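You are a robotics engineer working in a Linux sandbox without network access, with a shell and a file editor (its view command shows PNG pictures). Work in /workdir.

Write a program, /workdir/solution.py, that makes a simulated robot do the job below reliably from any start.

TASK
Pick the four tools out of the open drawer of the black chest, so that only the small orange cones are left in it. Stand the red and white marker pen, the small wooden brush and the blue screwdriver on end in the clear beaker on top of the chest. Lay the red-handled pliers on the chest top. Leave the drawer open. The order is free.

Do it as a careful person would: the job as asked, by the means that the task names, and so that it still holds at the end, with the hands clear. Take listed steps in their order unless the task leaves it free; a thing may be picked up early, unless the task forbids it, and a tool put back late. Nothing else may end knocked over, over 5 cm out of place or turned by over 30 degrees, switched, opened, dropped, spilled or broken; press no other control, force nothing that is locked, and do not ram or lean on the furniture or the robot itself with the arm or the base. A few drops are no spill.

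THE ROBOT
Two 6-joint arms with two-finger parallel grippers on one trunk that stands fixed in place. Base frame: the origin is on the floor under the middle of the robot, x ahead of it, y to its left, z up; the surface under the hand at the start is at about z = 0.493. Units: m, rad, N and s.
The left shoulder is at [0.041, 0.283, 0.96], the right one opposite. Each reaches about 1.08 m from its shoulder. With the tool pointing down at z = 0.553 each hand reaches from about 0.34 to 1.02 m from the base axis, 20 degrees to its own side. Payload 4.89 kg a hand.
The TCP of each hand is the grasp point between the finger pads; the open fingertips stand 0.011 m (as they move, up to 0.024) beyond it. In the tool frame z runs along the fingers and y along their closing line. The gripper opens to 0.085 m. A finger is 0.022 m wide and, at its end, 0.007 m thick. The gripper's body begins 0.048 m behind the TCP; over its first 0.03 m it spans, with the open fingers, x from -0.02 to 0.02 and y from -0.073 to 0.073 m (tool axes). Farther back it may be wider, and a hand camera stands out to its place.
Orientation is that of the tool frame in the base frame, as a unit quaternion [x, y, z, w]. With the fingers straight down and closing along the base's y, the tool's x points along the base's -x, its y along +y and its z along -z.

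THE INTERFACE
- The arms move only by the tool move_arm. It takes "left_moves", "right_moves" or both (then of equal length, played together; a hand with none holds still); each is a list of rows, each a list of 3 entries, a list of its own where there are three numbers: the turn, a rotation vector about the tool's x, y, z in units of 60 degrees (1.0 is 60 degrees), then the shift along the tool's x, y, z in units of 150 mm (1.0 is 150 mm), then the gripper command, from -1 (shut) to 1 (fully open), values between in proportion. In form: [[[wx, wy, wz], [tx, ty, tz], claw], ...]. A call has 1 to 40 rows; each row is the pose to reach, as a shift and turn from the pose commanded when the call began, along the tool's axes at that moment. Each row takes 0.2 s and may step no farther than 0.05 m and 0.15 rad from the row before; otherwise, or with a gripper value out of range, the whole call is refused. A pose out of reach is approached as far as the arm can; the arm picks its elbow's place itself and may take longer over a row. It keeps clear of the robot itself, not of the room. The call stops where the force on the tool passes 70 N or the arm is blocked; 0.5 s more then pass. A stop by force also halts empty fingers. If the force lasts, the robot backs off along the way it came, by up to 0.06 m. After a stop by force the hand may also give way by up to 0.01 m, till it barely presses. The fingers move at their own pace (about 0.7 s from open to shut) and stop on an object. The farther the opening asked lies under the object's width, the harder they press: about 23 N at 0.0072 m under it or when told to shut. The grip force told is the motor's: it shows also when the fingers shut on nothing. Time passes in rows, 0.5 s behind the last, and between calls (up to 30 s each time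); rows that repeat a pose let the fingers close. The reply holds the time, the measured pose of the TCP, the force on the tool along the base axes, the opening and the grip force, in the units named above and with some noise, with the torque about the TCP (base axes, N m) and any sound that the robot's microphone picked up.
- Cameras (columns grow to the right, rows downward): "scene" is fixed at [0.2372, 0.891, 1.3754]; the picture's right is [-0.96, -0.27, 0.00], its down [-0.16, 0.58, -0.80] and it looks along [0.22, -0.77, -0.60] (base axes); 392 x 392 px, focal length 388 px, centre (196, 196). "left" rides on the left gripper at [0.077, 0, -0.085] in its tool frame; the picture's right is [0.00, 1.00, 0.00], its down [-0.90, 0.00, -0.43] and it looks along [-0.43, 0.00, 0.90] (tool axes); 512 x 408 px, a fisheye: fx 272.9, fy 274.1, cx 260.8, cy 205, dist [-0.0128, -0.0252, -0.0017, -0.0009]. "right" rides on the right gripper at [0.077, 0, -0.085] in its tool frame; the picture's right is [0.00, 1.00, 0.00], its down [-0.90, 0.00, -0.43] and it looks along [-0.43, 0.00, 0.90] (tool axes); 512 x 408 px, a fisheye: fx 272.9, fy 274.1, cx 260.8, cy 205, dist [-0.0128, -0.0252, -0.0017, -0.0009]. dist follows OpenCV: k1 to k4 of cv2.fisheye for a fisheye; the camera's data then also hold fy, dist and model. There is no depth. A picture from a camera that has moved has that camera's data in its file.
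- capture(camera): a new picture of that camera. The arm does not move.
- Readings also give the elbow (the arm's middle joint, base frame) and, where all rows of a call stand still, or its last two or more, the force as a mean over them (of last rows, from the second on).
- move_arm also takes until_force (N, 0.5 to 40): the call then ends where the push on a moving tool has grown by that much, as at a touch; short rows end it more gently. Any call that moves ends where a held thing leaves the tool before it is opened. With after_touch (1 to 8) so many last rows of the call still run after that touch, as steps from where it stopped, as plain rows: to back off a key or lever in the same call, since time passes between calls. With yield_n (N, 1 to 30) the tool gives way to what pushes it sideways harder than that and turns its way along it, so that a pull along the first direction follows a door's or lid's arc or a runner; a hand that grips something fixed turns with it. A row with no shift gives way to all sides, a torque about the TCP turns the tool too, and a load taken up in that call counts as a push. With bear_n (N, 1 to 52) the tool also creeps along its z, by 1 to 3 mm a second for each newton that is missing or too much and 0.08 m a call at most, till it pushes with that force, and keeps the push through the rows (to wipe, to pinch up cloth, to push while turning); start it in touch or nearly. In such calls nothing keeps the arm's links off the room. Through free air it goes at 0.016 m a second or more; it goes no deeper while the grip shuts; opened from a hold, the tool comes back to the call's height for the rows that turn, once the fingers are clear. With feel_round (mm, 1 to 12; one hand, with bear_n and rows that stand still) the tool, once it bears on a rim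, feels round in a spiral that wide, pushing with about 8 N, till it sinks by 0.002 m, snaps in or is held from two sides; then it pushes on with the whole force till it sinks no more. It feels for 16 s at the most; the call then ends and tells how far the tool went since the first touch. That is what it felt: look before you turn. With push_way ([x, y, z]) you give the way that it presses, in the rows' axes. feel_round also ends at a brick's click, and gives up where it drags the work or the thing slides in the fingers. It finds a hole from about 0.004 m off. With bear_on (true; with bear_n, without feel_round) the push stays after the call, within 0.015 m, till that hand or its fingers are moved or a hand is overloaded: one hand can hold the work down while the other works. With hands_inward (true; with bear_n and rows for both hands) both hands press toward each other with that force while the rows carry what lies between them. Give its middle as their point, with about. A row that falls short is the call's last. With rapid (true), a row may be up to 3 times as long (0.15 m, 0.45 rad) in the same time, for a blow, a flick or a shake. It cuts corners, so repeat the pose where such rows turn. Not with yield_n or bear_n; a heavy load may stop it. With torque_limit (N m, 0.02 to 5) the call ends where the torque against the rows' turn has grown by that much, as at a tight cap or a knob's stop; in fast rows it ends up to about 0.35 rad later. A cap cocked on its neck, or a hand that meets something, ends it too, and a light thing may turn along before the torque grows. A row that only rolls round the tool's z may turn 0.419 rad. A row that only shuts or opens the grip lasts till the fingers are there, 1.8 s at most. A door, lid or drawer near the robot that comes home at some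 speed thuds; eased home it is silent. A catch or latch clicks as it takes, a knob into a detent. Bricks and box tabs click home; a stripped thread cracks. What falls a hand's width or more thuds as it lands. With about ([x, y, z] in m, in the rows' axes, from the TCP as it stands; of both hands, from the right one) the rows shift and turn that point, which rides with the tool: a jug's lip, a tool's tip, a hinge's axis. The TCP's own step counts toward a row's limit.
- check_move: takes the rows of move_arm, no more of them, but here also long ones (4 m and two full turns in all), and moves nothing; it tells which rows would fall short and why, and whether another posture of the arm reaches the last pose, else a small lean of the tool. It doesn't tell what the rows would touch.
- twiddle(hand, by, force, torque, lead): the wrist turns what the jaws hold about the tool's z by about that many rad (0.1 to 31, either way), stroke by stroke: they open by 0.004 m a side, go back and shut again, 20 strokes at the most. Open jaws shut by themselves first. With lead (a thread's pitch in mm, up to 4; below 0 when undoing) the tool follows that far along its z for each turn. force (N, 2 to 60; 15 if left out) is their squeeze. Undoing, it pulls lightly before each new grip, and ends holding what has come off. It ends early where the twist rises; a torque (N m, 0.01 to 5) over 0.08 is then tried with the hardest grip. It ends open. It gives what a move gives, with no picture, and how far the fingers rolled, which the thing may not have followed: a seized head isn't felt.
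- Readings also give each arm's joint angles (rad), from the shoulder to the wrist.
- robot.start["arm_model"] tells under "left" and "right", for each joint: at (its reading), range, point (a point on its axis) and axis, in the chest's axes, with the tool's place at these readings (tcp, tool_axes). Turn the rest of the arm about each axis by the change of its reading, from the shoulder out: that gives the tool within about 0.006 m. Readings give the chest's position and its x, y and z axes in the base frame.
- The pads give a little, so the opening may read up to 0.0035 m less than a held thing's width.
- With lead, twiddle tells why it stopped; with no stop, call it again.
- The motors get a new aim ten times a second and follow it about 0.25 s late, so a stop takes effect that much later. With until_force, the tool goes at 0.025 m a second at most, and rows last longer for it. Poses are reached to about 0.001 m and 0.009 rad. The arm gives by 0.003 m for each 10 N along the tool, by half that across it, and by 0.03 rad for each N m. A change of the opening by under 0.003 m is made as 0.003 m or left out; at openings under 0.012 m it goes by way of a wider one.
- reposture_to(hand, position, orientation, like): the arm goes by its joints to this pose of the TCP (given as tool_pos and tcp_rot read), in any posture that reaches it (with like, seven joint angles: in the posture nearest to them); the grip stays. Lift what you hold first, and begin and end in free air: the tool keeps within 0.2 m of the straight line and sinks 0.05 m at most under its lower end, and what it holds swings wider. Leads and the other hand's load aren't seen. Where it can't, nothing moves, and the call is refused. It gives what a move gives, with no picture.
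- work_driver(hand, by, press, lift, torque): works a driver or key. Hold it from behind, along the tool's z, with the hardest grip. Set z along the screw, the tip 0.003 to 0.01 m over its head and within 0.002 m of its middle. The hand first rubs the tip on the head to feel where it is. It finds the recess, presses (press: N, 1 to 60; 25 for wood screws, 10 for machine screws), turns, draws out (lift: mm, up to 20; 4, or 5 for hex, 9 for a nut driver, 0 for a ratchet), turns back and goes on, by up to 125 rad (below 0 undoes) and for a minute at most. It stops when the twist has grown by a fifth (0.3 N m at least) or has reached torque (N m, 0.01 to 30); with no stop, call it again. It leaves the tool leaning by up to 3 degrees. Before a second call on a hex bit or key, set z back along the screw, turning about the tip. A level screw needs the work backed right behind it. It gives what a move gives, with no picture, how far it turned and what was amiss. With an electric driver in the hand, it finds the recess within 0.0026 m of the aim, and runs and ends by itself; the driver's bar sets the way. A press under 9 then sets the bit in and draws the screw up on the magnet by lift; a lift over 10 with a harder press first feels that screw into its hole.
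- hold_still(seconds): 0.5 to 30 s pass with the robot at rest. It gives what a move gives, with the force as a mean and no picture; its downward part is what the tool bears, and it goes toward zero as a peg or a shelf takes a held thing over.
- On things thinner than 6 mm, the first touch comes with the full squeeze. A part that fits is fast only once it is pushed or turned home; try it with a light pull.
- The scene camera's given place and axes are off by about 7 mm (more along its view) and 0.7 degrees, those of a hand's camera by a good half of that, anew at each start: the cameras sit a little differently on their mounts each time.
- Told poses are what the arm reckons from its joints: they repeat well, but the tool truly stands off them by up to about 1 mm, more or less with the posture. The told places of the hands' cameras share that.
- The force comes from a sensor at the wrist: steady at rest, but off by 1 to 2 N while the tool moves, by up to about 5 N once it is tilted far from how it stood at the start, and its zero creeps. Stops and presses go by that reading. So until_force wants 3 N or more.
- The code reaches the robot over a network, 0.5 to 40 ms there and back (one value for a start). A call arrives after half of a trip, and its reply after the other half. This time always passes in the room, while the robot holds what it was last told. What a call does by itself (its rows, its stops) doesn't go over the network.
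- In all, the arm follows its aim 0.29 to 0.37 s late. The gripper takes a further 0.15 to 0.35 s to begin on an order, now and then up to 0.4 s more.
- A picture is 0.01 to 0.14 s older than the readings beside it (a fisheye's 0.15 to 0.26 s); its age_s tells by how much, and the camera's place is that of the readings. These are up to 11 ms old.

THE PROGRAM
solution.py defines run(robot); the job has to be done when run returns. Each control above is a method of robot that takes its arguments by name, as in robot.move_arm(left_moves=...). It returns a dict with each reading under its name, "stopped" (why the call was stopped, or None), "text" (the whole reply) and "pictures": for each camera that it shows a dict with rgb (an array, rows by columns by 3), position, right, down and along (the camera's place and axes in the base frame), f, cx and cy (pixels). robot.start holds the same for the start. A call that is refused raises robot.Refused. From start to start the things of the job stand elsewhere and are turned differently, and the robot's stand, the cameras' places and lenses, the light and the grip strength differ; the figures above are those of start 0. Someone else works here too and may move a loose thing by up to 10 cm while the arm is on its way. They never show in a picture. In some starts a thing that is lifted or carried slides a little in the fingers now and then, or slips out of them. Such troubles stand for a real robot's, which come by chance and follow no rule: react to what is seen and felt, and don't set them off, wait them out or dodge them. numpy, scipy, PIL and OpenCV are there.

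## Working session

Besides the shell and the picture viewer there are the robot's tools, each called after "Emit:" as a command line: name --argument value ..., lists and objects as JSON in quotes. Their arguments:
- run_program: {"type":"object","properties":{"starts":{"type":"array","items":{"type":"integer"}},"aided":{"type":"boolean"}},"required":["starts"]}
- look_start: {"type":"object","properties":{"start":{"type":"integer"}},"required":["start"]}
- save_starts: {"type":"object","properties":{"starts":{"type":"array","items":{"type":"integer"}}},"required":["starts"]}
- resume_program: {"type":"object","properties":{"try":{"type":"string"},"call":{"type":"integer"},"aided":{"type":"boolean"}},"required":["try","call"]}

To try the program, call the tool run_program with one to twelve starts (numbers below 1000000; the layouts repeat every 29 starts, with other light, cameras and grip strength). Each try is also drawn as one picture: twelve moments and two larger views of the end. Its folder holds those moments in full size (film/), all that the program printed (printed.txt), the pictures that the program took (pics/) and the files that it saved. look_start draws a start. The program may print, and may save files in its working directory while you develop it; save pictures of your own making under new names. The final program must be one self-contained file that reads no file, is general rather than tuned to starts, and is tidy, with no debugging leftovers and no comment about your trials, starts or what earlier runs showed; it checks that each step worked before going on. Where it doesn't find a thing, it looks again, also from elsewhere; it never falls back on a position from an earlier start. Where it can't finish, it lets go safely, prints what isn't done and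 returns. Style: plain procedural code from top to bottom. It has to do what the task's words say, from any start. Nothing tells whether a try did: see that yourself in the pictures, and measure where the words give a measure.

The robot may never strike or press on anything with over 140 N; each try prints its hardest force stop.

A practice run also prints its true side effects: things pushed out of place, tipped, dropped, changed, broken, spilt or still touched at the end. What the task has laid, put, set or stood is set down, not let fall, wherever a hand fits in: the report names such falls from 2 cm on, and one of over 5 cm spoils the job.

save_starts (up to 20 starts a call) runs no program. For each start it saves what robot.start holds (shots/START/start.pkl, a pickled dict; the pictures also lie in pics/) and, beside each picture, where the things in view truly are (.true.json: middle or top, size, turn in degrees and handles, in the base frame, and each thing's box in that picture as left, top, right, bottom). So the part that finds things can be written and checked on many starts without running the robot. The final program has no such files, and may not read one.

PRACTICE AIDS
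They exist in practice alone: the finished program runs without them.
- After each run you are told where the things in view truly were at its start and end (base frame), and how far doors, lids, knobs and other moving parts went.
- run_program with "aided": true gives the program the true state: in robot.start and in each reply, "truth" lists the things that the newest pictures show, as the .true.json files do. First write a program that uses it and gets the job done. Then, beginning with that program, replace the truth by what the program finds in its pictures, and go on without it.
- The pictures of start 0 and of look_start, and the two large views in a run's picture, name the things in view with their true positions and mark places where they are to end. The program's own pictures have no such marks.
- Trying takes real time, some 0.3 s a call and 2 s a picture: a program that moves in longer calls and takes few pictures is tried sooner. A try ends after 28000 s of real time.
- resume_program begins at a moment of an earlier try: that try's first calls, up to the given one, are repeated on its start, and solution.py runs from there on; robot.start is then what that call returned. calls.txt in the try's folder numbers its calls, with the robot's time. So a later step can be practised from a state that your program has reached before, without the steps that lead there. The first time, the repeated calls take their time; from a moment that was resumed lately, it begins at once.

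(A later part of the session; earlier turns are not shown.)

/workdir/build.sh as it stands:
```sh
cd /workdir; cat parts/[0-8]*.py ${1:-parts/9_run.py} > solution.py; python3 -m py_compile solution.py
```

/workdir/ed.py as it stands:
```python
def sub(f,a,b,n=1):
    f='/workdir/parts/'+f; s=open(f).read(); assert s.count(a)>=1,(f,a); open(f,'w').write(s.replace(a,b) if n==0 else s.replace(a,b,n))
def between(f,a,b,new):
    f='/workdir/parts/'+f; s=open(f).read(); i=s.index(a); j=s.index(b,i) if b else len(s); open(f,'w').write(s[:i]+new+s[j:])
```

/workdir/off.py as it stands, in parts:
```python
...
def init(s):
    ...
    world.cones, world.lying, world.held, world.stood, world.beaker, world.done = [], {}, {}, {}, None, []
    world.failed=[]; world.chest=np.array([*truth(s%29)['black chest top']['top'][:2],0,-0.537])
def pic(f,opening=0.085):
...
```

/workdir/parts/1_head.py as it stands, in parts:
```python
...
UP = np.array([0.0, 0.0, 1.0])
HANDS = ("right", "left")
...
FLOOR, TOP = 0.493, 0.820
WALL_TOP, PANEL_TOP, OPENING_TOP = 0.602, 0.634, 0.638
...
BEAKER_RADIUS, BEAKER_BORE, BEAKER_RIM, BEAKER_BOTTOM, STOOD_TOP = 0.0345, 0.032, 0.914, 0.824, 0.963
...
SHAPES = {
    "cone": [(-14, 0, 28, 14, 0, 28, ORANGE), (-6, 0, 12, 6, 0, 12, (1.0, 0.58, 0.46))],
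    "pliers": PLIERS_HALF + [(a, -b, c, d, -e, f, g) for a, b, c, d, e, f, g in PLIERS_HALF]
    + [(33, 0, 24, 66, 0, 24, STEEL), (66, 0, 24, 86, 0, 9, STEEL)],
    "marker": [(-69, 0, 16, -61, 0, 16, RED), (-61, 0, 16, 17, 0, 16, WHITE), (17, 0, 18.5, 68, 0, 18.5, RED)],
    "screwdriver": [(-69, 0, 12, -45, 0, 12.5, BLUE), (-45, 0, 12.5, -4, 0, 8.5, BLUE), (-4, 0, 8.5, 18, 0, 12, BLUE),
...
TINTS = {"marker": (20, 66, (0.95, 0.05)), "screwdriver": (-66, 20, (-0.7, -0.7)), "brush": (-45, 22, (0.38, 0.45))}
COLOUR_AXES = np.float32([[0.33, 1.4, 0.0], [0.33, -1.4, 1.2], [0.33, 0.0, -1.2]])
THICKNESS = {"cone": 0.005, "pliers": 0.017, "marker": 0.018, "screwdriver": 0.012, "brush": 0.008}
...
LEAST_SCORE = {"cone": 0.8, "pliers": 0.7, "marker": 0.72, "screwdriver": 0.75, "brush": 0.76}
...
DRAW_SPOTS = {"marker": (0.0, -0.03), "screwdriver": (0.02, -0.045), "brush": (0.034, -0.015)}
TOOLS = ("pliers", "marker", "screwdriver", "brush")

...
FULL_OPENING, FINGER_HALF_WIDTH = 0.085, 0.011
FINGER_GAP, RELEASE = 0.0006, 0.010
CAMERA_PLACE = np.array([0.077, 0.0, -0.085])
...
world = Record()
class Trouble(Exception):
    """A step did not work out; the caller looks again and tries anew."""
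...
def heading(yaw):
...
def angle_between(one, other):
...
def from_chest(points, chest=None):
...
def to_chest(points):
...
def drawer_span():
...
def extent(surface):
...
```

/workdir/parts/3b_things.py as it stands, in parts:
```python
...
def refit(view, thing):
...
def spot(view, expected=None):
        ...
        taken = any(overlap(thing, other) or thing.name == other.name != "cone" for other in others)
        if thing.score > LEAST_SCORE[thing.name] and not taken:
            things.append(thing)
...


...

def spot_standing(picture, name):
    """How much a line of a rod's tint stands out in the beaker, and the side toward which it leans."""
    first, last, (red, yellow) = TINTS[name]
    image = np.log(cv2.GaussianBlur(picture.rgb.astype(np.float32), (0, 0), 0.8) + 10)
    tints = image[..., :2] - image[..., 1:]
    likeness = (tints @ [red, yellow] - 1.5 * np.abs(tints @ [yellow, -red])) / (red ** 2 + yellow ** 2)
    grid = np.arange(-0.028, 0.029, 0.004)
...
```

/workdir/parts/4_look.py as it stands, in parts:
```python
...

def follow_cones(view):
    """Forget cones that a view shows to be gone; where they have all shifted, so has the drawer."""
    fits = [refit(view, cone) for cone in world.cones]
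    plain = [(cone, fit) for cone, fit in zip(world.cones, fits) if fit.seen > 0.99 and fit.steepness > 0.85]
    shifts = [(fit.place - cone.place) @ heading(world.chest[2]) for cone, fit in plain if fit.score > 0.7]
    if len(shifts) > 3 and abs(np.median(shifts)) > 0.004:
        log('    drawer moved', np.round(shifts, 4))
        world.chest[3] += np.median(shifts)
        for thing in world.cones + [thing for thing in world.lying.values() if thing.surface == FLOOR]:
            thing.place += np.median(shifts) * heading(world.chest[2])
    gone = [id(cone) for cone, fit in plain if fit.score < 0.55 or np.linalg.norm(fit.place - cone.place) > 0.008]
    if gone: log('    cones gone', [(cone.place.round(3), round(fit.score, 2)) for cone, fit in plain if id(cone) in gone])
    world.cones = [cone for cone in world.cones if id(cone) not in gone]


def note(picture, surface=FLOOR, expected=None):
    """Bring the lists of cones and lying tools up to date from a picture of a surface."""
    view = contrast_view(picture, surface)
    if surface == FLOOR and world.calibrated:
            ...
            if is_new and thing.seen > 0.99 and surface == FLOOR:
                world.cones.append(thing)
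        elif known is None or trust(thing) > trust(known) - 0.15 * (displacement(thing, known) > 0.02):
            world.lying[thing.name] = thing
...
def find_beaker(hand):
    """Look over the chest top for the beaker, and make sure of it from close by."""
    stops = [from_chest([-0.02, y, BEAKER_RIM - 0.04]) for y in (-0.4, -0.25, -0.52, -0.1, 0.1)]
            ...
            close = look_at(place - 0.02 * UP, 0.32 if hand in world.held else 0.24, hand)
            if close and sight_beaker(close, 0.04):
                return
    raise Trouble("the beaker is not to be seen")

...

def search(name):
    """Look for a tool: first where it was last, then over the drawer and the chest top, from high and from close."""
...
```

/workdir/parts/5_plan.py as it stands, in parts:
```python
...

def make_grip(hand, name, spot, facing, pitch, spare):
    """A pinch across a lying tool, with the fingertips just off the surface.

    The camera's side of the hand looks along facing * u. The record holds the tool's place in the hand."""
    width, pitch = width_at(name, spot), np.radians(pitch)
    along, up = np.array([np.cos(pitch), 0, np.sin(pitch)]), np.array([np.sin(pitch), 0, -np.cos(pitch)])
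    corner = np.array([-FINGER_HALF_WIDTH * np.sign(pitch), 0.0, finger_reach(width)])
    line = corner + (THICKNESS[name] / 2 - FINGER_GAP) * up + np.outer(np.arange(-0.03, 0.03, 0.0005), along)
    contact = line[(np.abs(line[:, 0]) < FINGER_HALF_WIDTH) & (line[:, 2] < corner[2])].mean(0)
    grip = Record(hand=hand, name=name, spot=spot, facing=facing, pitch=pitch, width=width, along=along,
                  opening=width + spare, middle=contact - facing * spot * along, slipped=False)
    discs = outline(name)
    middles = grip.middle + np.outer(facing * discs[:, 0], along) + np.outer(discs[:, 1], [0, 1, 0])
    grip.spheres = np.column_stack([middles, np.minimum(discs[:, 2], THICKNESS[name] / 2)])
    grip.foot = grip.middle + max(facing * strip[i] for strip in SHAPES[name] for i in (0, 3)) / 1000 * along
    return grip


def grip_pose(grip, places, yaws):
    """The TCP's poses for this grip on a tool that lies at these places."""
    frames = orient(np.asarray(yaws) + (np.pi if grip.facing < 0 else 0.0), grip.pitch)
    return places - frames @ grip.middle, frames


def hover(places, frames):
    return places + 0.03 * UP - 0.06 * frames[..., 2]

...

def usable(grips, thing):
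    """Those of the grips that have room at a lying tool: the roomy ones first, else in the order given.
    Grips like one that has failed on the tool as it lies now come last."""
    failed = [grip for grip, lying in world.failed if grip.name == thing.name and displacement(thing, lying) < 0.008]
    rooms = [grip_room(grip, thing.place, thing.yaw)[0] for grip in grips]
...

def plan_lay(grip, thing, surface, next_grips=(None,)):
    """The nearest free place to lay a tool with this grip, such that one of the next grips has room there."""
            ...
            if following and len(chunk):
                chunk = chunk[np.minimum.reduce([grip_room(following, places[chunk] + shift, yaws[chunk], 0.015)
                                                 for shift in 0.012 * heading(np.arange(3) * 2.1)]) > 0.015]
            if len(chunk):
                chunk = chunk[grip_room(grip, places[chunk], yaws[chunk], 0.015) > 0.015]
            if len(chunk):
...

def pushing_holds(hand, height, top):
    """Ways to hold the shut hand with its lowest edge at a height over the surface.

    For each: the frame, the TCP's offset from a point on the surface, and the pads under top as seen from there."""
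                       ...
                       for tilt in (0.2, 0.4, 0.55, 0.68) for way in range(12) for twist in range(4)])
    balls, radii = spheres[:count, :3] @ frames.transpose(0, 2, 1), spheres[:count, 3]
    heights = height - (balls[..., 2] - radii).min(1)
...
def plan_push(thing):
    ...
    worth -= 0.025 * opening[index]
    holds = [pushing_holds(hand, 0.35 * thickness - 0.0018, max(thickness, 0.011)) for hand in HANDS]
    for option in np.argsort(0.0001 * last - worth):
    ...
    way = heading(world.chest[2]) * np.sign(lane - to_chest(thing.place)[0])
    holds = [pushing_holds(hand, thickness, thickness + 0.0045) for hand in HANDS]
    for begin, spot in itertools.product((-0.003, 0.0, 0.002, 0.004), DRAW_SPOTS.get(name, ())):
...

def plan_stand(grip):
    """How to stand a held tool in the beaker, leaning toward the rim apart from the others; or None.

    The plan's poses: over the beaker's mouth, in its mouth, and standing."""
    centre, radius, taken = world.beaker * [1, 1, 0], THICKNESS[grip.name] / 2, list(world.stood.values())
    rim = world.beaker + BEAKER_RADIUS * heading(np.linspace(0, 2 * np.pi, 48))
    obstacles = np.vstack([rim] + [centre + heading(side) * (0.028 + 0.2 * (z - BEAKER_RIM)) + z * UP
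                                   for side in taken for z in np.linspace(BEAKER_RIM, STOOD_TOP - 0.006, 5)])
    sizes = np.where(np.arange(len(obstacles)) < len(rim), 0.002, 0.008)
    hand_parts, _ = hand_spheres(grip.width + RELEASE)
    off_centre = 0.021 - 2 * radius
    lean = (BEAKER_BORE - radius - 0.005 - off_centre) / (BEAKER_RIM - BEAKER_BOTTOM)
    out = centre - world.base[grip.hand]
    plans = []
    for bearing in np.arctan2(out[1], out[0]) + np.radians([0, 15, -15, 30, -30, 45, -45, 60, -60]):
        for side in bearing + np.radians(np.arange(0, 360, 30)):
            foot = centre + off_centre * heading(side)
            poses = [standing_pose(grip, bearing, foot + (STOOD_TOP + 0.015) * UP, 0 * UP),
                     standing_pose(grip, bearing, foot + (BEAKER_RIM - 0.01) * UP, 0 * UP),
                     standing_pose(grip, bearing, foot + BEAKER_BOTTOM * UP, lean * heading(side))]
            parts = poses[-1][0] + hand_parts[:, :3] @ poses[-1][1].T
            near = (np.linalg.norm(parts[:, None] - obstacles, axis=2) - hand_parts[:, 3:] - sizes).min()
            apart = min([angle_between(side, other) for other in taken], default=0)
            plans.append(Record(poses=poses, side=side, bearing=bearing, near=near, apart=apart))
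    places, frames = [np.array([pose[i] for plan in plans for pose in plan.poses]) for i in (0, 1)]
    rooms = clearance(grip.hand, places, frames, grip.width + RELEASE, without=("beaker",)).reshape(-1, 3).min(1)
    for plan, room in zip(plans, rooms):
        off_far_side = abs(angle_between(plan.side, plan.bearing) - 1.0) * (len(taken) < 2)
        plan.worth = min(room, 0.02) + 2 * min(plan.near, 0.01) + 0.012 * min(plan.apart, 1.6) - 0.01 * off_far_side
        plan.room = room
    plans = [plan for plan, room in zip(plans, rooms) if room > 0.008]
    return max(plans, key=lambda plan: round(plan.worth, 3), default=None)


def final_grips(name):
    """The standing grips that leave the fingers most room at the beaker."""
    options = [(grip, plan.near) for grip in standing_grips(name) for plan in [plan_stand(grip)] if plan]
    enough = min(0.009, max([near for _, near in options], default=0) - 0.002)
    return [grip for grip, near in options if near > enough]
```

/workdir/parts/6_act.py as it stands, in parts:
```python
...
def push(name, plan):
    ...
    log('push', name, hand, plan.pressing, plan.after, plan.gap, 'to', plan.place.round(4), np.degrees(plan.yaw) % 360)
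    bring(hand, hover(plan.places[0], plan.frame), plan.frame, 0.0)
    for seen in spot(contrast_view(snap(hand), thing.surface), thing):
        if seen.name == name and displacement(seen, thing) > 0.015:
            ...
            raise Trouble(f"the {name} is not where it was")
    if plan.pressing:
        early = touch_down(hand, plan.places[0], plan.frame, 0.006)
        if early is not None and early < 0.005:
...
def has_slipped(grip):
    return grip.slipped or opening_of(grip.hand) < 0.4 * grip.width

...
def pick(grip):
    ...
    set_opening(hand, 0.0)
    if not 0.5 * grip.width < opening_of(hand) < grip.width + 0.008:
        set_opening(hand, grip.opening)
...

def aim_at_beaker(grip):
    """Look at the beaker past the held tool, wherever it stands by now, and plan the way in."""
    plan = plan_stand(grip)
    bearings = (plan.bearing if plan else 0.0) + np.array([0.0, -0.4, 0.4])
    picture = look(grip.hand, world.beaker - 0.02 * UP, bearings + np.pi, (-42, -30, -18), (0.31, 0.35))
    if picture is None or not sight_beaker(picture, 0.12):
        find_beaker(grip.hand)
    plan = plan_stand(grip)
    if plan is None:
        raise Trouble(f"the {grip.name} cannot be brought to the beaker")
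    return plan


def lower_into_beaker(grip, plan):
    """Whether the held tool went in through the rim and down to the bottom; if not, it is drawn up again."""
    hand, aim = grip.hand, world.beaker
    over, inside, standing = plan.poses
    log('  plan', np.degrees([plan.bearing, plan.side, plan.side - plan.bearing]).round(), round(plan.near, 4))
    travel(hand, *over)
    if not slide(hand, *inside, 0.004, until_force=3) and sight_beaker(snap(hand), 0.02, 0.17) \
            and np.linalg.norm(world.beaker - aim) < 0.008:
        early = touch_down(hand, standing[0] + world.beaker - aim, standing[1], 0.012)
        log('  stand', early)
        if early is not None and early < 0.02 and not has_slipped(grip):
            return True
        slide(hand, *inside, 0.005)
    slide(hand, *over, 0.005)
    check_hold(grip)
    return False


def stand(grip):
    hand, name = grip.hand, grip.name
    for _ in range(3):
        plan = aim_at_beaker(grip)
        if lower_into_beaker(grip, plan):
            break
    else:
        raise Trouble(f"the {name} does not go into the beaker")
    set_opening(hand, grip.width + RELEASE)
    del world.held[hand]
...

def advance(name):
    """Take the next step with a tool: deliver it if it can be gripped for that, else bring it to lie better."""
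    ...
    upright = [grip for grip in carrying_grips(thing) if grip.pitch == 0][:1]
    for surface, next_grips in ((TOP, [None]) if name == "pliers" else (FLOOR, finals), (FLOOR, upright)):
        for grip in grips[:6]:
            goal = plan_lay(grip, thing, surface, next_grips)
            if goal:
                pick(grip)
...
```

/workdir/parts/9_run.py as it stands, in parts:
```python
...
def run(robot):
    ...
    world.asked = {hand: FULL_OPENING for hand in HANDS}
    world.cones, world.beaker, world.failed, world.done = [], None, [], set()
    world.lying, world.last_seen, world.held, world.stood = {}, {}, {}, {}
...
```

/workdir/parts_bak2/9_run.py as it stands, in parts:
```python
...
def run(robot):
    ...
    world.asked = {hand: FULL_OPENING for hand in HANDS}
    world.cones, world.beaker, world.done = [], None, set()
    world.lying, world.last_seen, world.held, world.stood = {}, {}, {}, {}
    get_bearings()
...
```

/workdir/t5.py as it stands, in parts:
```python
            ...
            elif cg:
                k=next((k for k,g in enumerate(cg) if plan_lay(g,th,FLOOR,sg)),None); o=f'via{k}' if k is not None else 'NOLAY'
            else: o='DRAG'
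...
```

View /workdir/v/a4.png

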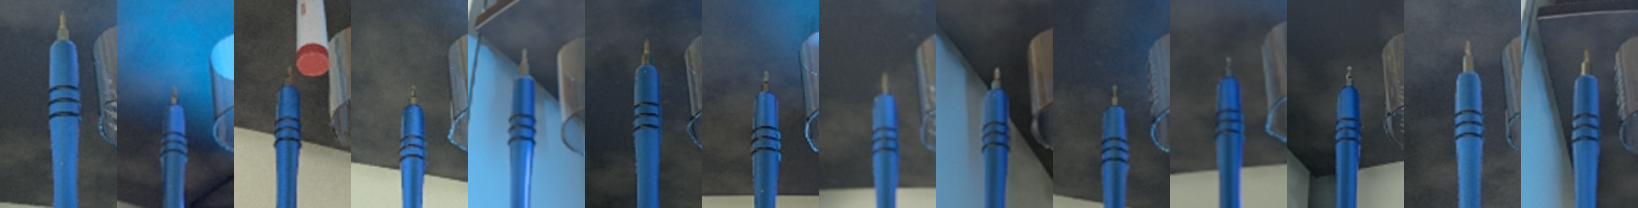

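```bash
cd /workdir && python3 - <<'EOF'
from ed import *
# ---- constants
sub('1_head.py','TOOLS = ("pliers", "marker", "screwdriver", "brush")','TOOLS = ("pliers", "marker", "brush", "screwdriver")')
sub('1_head.py','FINGER_GAP, RELEASE = 0.0006, 0.010','FINGER_GAP, RELEASE = 0.0006, 0.018')
sub('1_head.py','COLOUR_AXES =','COLOUR_EDGES = {"marker": (-69, -61, 17, 68), "screwdriver": (-69, 53), "brush": (-65, 24, 44, 65)}\nCOLOUR_AXES =')
# ---- grips
between('5_plan.py','def make_grip','def grip_pose','''def make_grip(hand, name, spot, facing, pitch, spare):
    """A pinch across a lying tool, with the fingertips just off the surface.

    The camera's side of the hand looks along facing * u."""
    width, pitch = width_at(name, spot), np.radians(pitch)
    along, up = np.array([np.cos(pitch), 0, np.sin(pitch)]), np.array([np.sin(pitch), 0, -np.cos(pitch)])
    corner = np.array([-FINGER_HALF_WIDTH * np.sign(pitch), 0.0, finger_reach(width)])
    line = corner + (THICKNESS[name] / 2 - FINGER_GAP) * up + np.outer(np.arange(-0.03, 0.03, 0.0005), along)
    contact = line[(np.abs(line[:, 0]) < FINGER_HALF_WIDTH) & (line[:, 2] < corner[2])].mean(0)
    return seated(Record(hand=hand, name=name, spot=spot, facing=facing, pitch=pitch, width=width, contact=contact,
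                         opening=width + spare, slipped=False))


def seated(grip, slid=0.0, swung=0.0):
    """A copy of a grip with the tool's place in the hand, once it has slid outward and swung about the pinch."""
    grip, discs = Record(**vars(grip)), outline(grip.name)
    grip.along = np.array([np.cos(grip.pitch + swung), 0, np.sin(grip.pitch + swung)])
    grip.middle = grip.contact + (slid - grip.facing * grip.spot) * grip.along
    middles = grip.middle + np.outer(grip.facing * discs[:, 0], grip.along) + np.outer(discs[:, 1], [0, 1, 0])
    grip.spheres = np.column_stack([middles, np.minimum(discs[:, 2], THICKNESS[grip.name] / 2)])
    length = max(grip.facing * strip[i] for strip in SHAPES[grip.name] for i in (0, 3)) / 1000
    grip.foot = grip.middle + length * grip.along
    return grip


''')
# ---- seat from the picture
s=open('parts/3b_things.py').read().replace('\n\n\n\n\ndef spot_standing','\n\n\ndef spot_standing')
s+='''

def spot_held(picture, grip):
    """How far a held rod has slid outward and swung about the pinch, by the edges between its colours."""
    slid, swung = [grid.ravel() for grid in np.meshgrid(np.arange(-0.02, 0.02, 0.0005), np.arange(-0.07, 0.31, 0.01))]
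    ways = np.stack([np.cos(grip.pitch + swung), 0 * swung, np.sin(grip.pitch + swung)], 1)[:, None, None]
    spots = np.add.outer(COLOUR_EDGES[grip.name], [-4, -2.5, -1, 1, 2.5, 4]) / 1000
    points = grip.contact + ways * np.add.outer(slid, grip.facing * (spots - grip.spot))[..., None]
    points += np.cross([0, 1, 0], ways) * 0.4 * THICKNESS[grip.name]
    place, frame = pose_of(grip.hand)
    pixels = project(picture, [place + (points + [0, y, 0]) @ frame.T for y in (-0.0015, 0.0, 0.0015)])
    colours = np.stack([sample(layer, pixels) for layer in log_colours(picture).transpose(2, 0, 1)], -1)
    steps = np.linalg.norm((colours[..., :3, :] - colours[..., 3:, :]).mean(-2) @ COLOUR_AXES, axis=-1).max(0)
    best = np.argmax(np.tanh(steps).sum(1) - 15 * np.abs(slid) - 0.85 * np.abs(swung))
    log('  seat', round(slid[best] * 1000), round(np.degrees(swung[best])))
    return slid[best], swung[best]
'''
s=s.replace('''def spot_standing(picture, name):''','''def log_colours(picture):
    return np.log(cv2.GaussianBlur(picture.rgb.astype(np.float32), (0, 0), 0.8) + 10)


def spot_standing(picture, name):''').replace('''    image = np.log(cv2.GaussianBlur(picture.rgb.astype(np.float32), (0, 0), 0.8) + 10)
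    tints = image[..., :2] - image[..., 1:]
''','''    tints = -np.diff(log_colours(picture))
''').replace('''        if thing.score > LEAST_SCORE[thing.name] and not taken:''','''        if thing.score > max(LEAST_SCORE[thing.name], 0.75 * (view.surface == TOP and thing.name in TINTS)) and not taken:''')
open('parts/3b_things.py','w').write(s)
# ---- lay margin
sub('5_plan.py','def plan_lay(grip, thing, surface, next_grips=(None,)):','def plan_lay(grip, thing, surface, next_grips=(None,), margin=0.015):')
sub('5_plan.py','''yaws[chunk], 0.015)
                                                 for shift in 0.012 * heading(np.arange(3) * 2.1)]) > 0.015]''','''yaws[chunk], margin)
                                                 for shift in 0.8 * margin * heading(np.arange(3) * 2.1)]) > margin]''')
sub('5_plan.py','grip_room(grip, places[chunk], yaws[chunk], 0.015) > 0.015]','grip_room(grip, places[chunk], yaws[chunk], margin) > margin]')
# ---- pushes vary
sub('5_plan.py','def pushing_holds(hand, height, top):','def pushing_holds(hand, height, top, shunned):')
sub('5_plan.py','''    """Ways to hold the shut hand with its lowest edge at a height over the surface.
''','''    """Ways to hold the shut hand with its lowest edge at a height over the surface, unlike the shunned pushes.
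''')
sub('5_plan.py','''    balls, radii = spheres[:count, :3] @ frames''','''    for plan in shunned:
        frames = frames[(np.linalg.norm(frames - plan.frame, axis=(1, 2)) > 0.6) | (plan.hand != hand)]
    balls, radii = spheres[:count, :3] @ frames''')
sub('5_plan.py','''    holds = [pushing_holds(hand, 0.35 * thickness - 0.0018, max(thickness, 0.011)) for hand in HANDS]''','''    shunned = failed_on(thing, world.pushed)
    holds = [pushing_holds(hand, 0.35 * thickness - 0.0018, max(thickness, 0.011), shunned) for hand in HANDS]''')
sub('5_plan.py','pushing_holds(hand, thickness, thickness + 0.0045)','pushing_holds(hand, thickness, thickness + 0.0045, shunned)')
sub('5_plan.py','def usable(grips, thing):','''def failed_on(thing, attempts):
    """Those of the attempts that were made on a tool as it still lies."""
    return [attempt for attempt, lying in attempts if lying.name == thing.name and displacement(thing, lying) < 0.008]


def usable(grips, thing):''')
sub('5_plan.py','failed = [grip for grip, lying in world.failed if grip.name == thing.name and displacement(thing, lying) < 0.008]','failed = failed_on(thing, world.failed)')
sub('6_act.py','''    if plan.pressing:
        early = touch_down''','''    world.pushed.append((plan, thing))
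    if plan.pressing:
        early = touch_down''')
sub('6_act.py','''    bring(hand, hover(plan.places[0], plan.frame), plan.frame, 0.0)
''','''    world.pushed.append((plan, thing))
    bring(hand, hover(plan.places[0], plan.frame), plan.frame, 0.0)
''')
sub('6_act.py','''    world.pushed.append((plan, thing))
    if plan.pressing:''','''    if plan.pressing:''')
sub('9_run.py','world.cones, world.beaker, world.failed, world.done = [], None, [], set()','world.cones, world.beaker, world.done = [], None, set()\n    world.failed, world.pushed, world.blocked = [], [], []')
# ---- standing plan
between('5_plan.py','def plan_stand','def final_grips','''def plan_stand(grip):
    """How to stand a held tool in the beaker, leaning toward the rim apart from the others; or None.

    The plan's poses: over the beaker's mouth, in its mouth, and standing. The last rod goes down by the wall."""
    centre, radius, taken = world.beaker * [1, 1, 0], THICKNESS[grip.name] / 2, list(world.stood.values())
    rim = world.beaker + BEAKER_RADIUS * heading(np.linspace(0, 2 * np.pi, 48))
    obstacles = np.vstack([rim] + [centre + heading(side) * (0.028 + 0.2 * (z - BEAKER_RIM)) + z * UP
                                   for side in taken for z in np.linspace(BEAKER_RIM, STOOD_TOP - 0.006, 5)])
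    sizes = np.where(np.arange(len(obstacles)) < len(rim), 0.002, 0.008)
    hand_parts, _ = hand_spheres(grip.width + RELEASE)
    off_centre = (0.021 - 2 * radius, 0.023 - 2 * radius, 0.024 - radius)[len(taken)]
    lean = (BEAKER_BORE - radius - 0.004 - off_centre) / (BEAKER_RIM - BEAKER_BOTTOM)
    out = centre - world.base[grip.hand]
    plans = []
    for bearing in np.arctan2(out[1], out[0]) + np.radians([0, 15, -15, 30, -30, 45, -45, 60, -60]):
        for side in bearing + np.radians(np.arange(0, 360, 30)):
            aside = off_centre * heading(side)
            poses = [standing_pose(grip, bearing, centre + 0.6 * aside + (STOOD_TOP + 0.015) * UP, 0 * UP),
                     standing_pose(grip, bearing, centre + 0.6 * aside + (BEAKER_RIM - 0.01) * UP, 0 * UP),
                     standing_pose(grip, bearing, centre + aside + BEAKER_BOTTOM * UP, lean * heading(side))]
            parts = poses[-1][0] + hand_parts[:, :3] @ poses[-1][1].T
            near = (np.linalg.norm(parts[:, None] - obstacles, axis=2) - hand_parts[:, 3:] - sizes).min()
            apart = min([angle_between(side, other + np.pi * across) + 0.5 * across
                         for other in taken for across in (0, 1)], default=0)
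            retried = sum(max(1 - angle_between(side, other), 0) for other in world.blocked)
            off_far_side = abs(angle_between(side, bearing) - 1.0) * (len(taken) < 2)
            worth = 2 * min(near, 0.008) + 0.012 * apart - 0.025 * retried - 0.01 * off_far_side
            plans.append(Record(poses=poses, side=side, bearing=bearing, near=near, worth=worth))
    places, frames = [np.array([pose[i] for plan in plans for pose in plan.poses]) for i in (0, 1)]
    rooms = clearance(grip.hand, places, frames, grip.width + RELEASE, without=("beaker",)).reshape(-1, 3).min(1)
    for plan, room in zip(plans, rooms):
        plan.worth += min(room, 0.02)
        plan.room = room
    plans = [plan for plan, room in zip(plans, rooms) if room > 0.008]
    return max(plans, key=lambda plan: round(plan.worth, 3), default=None)


''')
sub('5_plan.py','enough = min(0.009,','enough = min(0.007,')
# ---- acting
sub('6_act.py','opening_of(grip.hand) < 0.4 * grip.width','opening_of(grip.hand) < 0.3 * grip.width')
sub('6_act.py','if not 0.5 * grip.width < opening_of(hand)','if not 0.35 * grip.width < opening_of(hand)')
between('6_act.py','def aim_at_beaker','def advance','''def aim_at_beaker(grip):
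    """Look at the beaker, wherever it stands by now, and at how the rod sits in the fingers; plan the way in."""
    plan = plan_stand(grip)
    bearings = (plan.bearing if plan else 0.0) + np.array([0.0, -0.4, 0.4])
    picture = look(grip.hand, world.beaker - 0.02 * UP, bearings + np.pi, (-42, -30, -18), (0.31, 0.35))
    if picture is None or not sight_beaker(picture, 0.12):
        picture = find_beaker(grip.hand)
    check_hold(grip)
    plan = plan_stand(seated(grip, *spot_held(picture, grip)))
    if plan is None:
        raise Trouble(f"the {grip.name} cannot be brought to the beaker")
    return plan


def lower_into_beaker(grip, plan):
    """Whether the held tool went in through the rim and down to the bottom; if not, it is drawn up again."""
    hand, aim = grip.hand, world.beaker
    over, inside, standing = plan.poses
    log('  plan', np.degrees([plan.bearing, plan.side, plan.side - plan.bearing]).round(), round(plan.near, 4))
    travel(hand, *over)
    if not slide(hand, *inside, 0.004, until_force=3) and sight_beaker(snap(hand), 0.02, 0.17) \\
            and np.linalg.norm(world.beaker - aim) < 0.009:
        early = touch_down(hand, standing[0] + 0.6 * (world.beaker - aim), standing[1], 0.012)
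        log('  stand', early)
        if early is not None and early < (0.018 if len(world.blocked) < 3 else 0.035) and not has_slipped(grip):
            return True
        world.blocked.append(plan.side)
        slide(hand, *inside, 0.005)
    slide(hand, *over, 0.005)
    check_hold(grip)
    return False


def stand(grip):
    """Stand the held rod in the beaker. If the others hide it there, make sure that it lies nowhere near."""
    hand, name = grip.hand, grip.name
    for _ in range(4):
        plan = aim_at_beaker(grip)
        if lower_into_beaker(grip, plan):
            break
    else:
        world.tries[name] += 10
        raise Trouble(f"the {name} does not go into the beaker")
    set_opening(hand, grip.width + RELEASE)
    del world.held[hand]
    world.stood[name], world.blocked = plan.side, []
    place, frame = pose_of(hand)
    slide(hand, place - 0.05 * frame[:, 2], step=0.005)
    slide(hand, place - 0.10 * frame[:, 2])
    picture = snap(hand)
    if not (sight_beaker(picture, 0.03, 0.17) and seen_standing(picture, name, 0.2) or find_standing(name)):
        if look_for(name, search_views(world.beaker)[:6]):
            del world.stood[name]
            raise Trouble(f"the {name} fell beside the beaker")


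''')
sub('6_act.py','''    for surface, next_grips in ((TOP, [None]) if name == "pliers" else (FLOOR, finals), (FLOOR, upright)):
        for grip in grips[:6]:
            goal = plan_lay(grip, thing, surface, next_grips)
''','''    onward = (TOP, [None]) if name == "pliers" else (FLOOR, finals)
    for (surface, next_grips), margin in ((onward, 0.015), (onward, 0.008), ((FLOOR, upright), 0.015)):
        for grip in grips[:6]:
            goal = plan_lay(grip, thing, surface, next_grips, margin)
''')
# ---- looking
sub('4_look.py','''    """Look over the chest top for the beaker, and make sure of it from close by."""''','''    """Look over the chest top for the beaker, and make sure of it from close by. Returns the close picture."""''')
sub('4_look.py','''            if close and sight_beaker(close, 0.04):
                return
''','''            if close and sight_beaker(close, 0.04):
                return close
''')
between('4_look.py','def search(name)',None,'''def search_views(last):
    """Targets and distances: first under a place, then over the drawer and the chest top, from high and from close."""
    lane = np.mean(drawer_span())
    high = drawer_overviews() + [from_chest([-0.05, y, TOP]) for y in (-0.4, -0.05, 0.3)]
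    close = [from_chest([lane + x, y, FLOOR]) for y in (-0.45, -0.2, 0.05, 0.3, 0.48) for x in (-0.08, 0.08)]
    close += [from_chest([x, y, TOP]) for y in (-0.52, -0.32, -0.1) for x in (-0.1, 0.1)]
    views = [(target, 0.4) for target in high] + [(target, 0.25) for target in close]
    if last is None:
        return views
    surface = TOP if last[2] > TOP and to_chest(last)[0] > extent(TOP)[0, 0] else FLOOR
    below = from_chest([*np.clip(to_chest(last)[:2], *(extent(surface) + [[0.05], [-0.05]])), surface])
    return [(below, 0.27)] + sorted(views, key=lambda view: np.linalg.norm(view[0] - below) - 2 * view[1])


def look_for(name, views):
    """Whether one of the views shows the tool lying somewhere."""
    for target, distance in views:
        picture = look_at(target, distance)
        if picture:
            note(picture, FLOOR if target[2] < OPENING_TOP else TOP)
        if name in world.lying:
            return True
    return False


def search(name):
    """Look for a tool everywhere. A rod that was lost over the beaker may have fallen into it."""
    last = world.last_seen.get(name)
    views = search_views(last)
    if look_for(name, views[:5]):
        return
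    if name in TINTS and last is not None and np.linalg.norm((last - world.beaker)[:2]) < 0.1 and find_standing(name):
        world.done.add(name)
    elif not look_for(name, views[5:]):
        world.tries[name] += 14
        raise Trouble(f"the {name} is not to be seen")
''')
between('4_look.py','def follow_cones','def note','''def follow_cones(view):
    """Mark the cones that a view shows to be gone; where they have all shifted, so has the drawer."""
    fits = [refit(view, cone) for cone in world.cones]
    plain = [(cone, fit) for cone, fit in zip(world.cones, fits) if fit.seen > 0.99 and fit.steepness > 0.85]
    shifts = [(fit.place - cone.place) @ heading(world.chest[2]) for cone, fit in plain if fit.score > 0.7]
    if len(shifts) > 3 and abs(np.median(shifts)) > 0.004:
        log('    drawer moved', np.round(shifts, 4))
        world.chest[3] += np.median(shifts)
        for thing in world.cones + [thing for thing in world.lying.values() if thing.surface == FLOOR]:
            thing.place += np.median(shifts) * heading(world.chest[2])
    for cone, fit in plain:
        cone.score = fit.score
        if fit.score > LEAST_SCORE["cone"] and np.linalg.norm(fit.place - cone.place) > 0.008:
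            log('    cone moved', cone.place.round(3), fit.place.round(3))
            cone.place = fit.place


''')
sub('4_look.py','''                world.cones.append(thing)
''','''                world.cones = [cone for cone in world.cones if cone.score > 0.55] + [thing]
''')
sub('4_look.py','"""Mark the cones that a view shows to be gone; where they have all shifted, so has the drawer."""','"""Check the known cones against a view; where they have all shifted, so has the drawer."""')
EOF
sed -i 's/world.failed=\[\];/world.failed=[]; world.pushed=[]; world.blocked=[];/' off.py
./build.sh && timeout 500 python3 t5.py 0 2 3 14 17 19 22 27
```

```text
0 pl:r-30 ma:dir r25/4(-54,60,15,47) br:via0 r45/5(-54,150,12,32) sc:via0 r35/3(-9,180,9,13) 28
2 pl:l45 ma:via0 r35/2(-19,60,13,39) br:via0 r45/3(-19,150,13,38) sc:via0 r35/2(-19,120,4,49) 16
3 pl:r15 ma:via0 r45/3(-9,60,13,20) br:NOLAY r45/3(-39,300,13,29) sc:via0 r45/3(-24,180,13,44) 46
14 pl:DRAG ma:via0 r45/3(-41,60,13,32) br:via0 r45/3(-56,300,13,20) sc:via0 r45/3(4,120,14,35) 9
17 pl:DRAG ma:dir r25/6(-24,300,15,15) br:via0 r45/6(51,120,11,26) sc:via0 r45/6(36,90,5,23) 9
19 pl:DRAG ma:via0 r45/3(-53,60,13,42) br:via0 r45/3(7,90,15,19) sc:via0 r45/3(-8,240,15,21) 10
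22 pl:l45 ma:via0 r45/3(-37,60,13,33) br:dir r25/3(-37,300,11,35) sc:via0 r45/3(-37,180,13,42) 17
27 pl:r0 ma:DRAG r35/4(9,90,13,9) br:via0 r45/6(24,150,12,17) sc:via0 r35/5(-6,180,7,23) 15
```

```bash
cd /workdir && python3 - <<'EOF'
from ed import *
sub('1_head.py','FINGER_GAP, RELEASE = 0.0006, 0.018','FINGER_GAP = 0.0006')
sub('5_plan.py','''    hand_parts, _ = hand_spheres(grip.width + RELEASE)
''','''    release = grip.width + (0.022, 0.014, 0.010)[len(taken)]
    hand_parts, _ = hand_spheres(release)
''')
sub('5_plan.py','frames, grip.width + RELEASE, without','frames, release, without')
sub('5_plan.py','bearing=bearing, near=near, worth=worth))','bearing=bearing, near=near, worth=worth, release=release))')
sub('6_act.py','set_opening(hand, grip.width + RELEASE)','set_opening(hand, plan.release)')
EOF
sed -i 's/plan_lay(g,th,FLOOR,sg))/plan_lay(g,th,FLOOR,sg,0.008))/' t5.py
./build.sh && timeout 550 python3 t5.py 0 2 3 14 17 19 22 27 1 10 26 24 18 | cut -c1-150
```

```text
0 pl:r-30 ma:dir r25/4(-54,60,16,47) br:via0 r45/5(-54,150,12,32) sc:via0 r35/4(-9,180,12,13) 18
2 pl:l45 ma:via0 r35/2(-19,60,14,39) br:via0 r45/3(-19,150,12,38) sc:via0 r35/2(-19,240,3,23) 17
3 pl:r15 ma:via0 r45/3(-9,60,14,20) br:via0 r45/3(-39,330,8,21) sc:via0 r45/3(-9,180,12,21) 19
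14 pl:DRAG ma:via0 r45/3(-41,60,14,32) br:via0 r45/3(-56,300,12,20) sc:via0 r45/3(4,120,13,35) 9
17 pl:DRAG ma:dir r25/6(21,90,16,25) br:via0 r45/6(51,300,12,14) sc:via0 r45/6(21,210,13,36) 9
19 pl:DRAG ma:via0 r45/3(-53,60,14,42) br:via0 r45/3(7,90,14,19) sc:via0 r45/3(-8,240,13,21) 10
22 pl:l45 ma:via0 r45/3(-37,60,14,33) br:dir r25/3(-37,300,10,35) sc:via0 r45/3(-37,180,12,42) 16
27 pl:r0 ma:DRAG r35/4(9,90,14,9) br:via0 r45/6(24,150,12,18) sc:via0 r45/3(24,240,3,10) 15
1 pl:r45 ma:via0 r45/3(18,60,14,41) br:dir r35/3(3,330,10,65) sc:via0 r45/3(18,180,12,31) 15
10 pl:l15 ma:via0 r45/3(13,60,14,26) br:via0 r45/3(-2,330,11,35) sc:via0 r45/3(13,180,12,30) 16
26 pl:r45 ma:via0 r45/3(-5,60,14,21) br:via0 r45/3(-20,330,11,30) sc:via0 r45/3(-5,180,12,22) 15
24 pl:DRAG ma:via0 r45/3(12,60,14,43) br:dir l25/4(-37,210,11,89) sc:via0 r45/1(-18,330,5,58) 8
18 pl:r-30 ma:via0 r45/3(-6,60,14,33) br:via0 r45/4(-21,330,11,42) sc:via0 r45/4(-6,180,12,33) 17
```

```bash
cd /workdir && python3 - <<'EOF'
from ed import *
sub('5_plan.py','+ 0.5 * across','+ 0.7 * across')
EOF
./build.sh && python3 -c "import solution"
```

```text
(no output)
```

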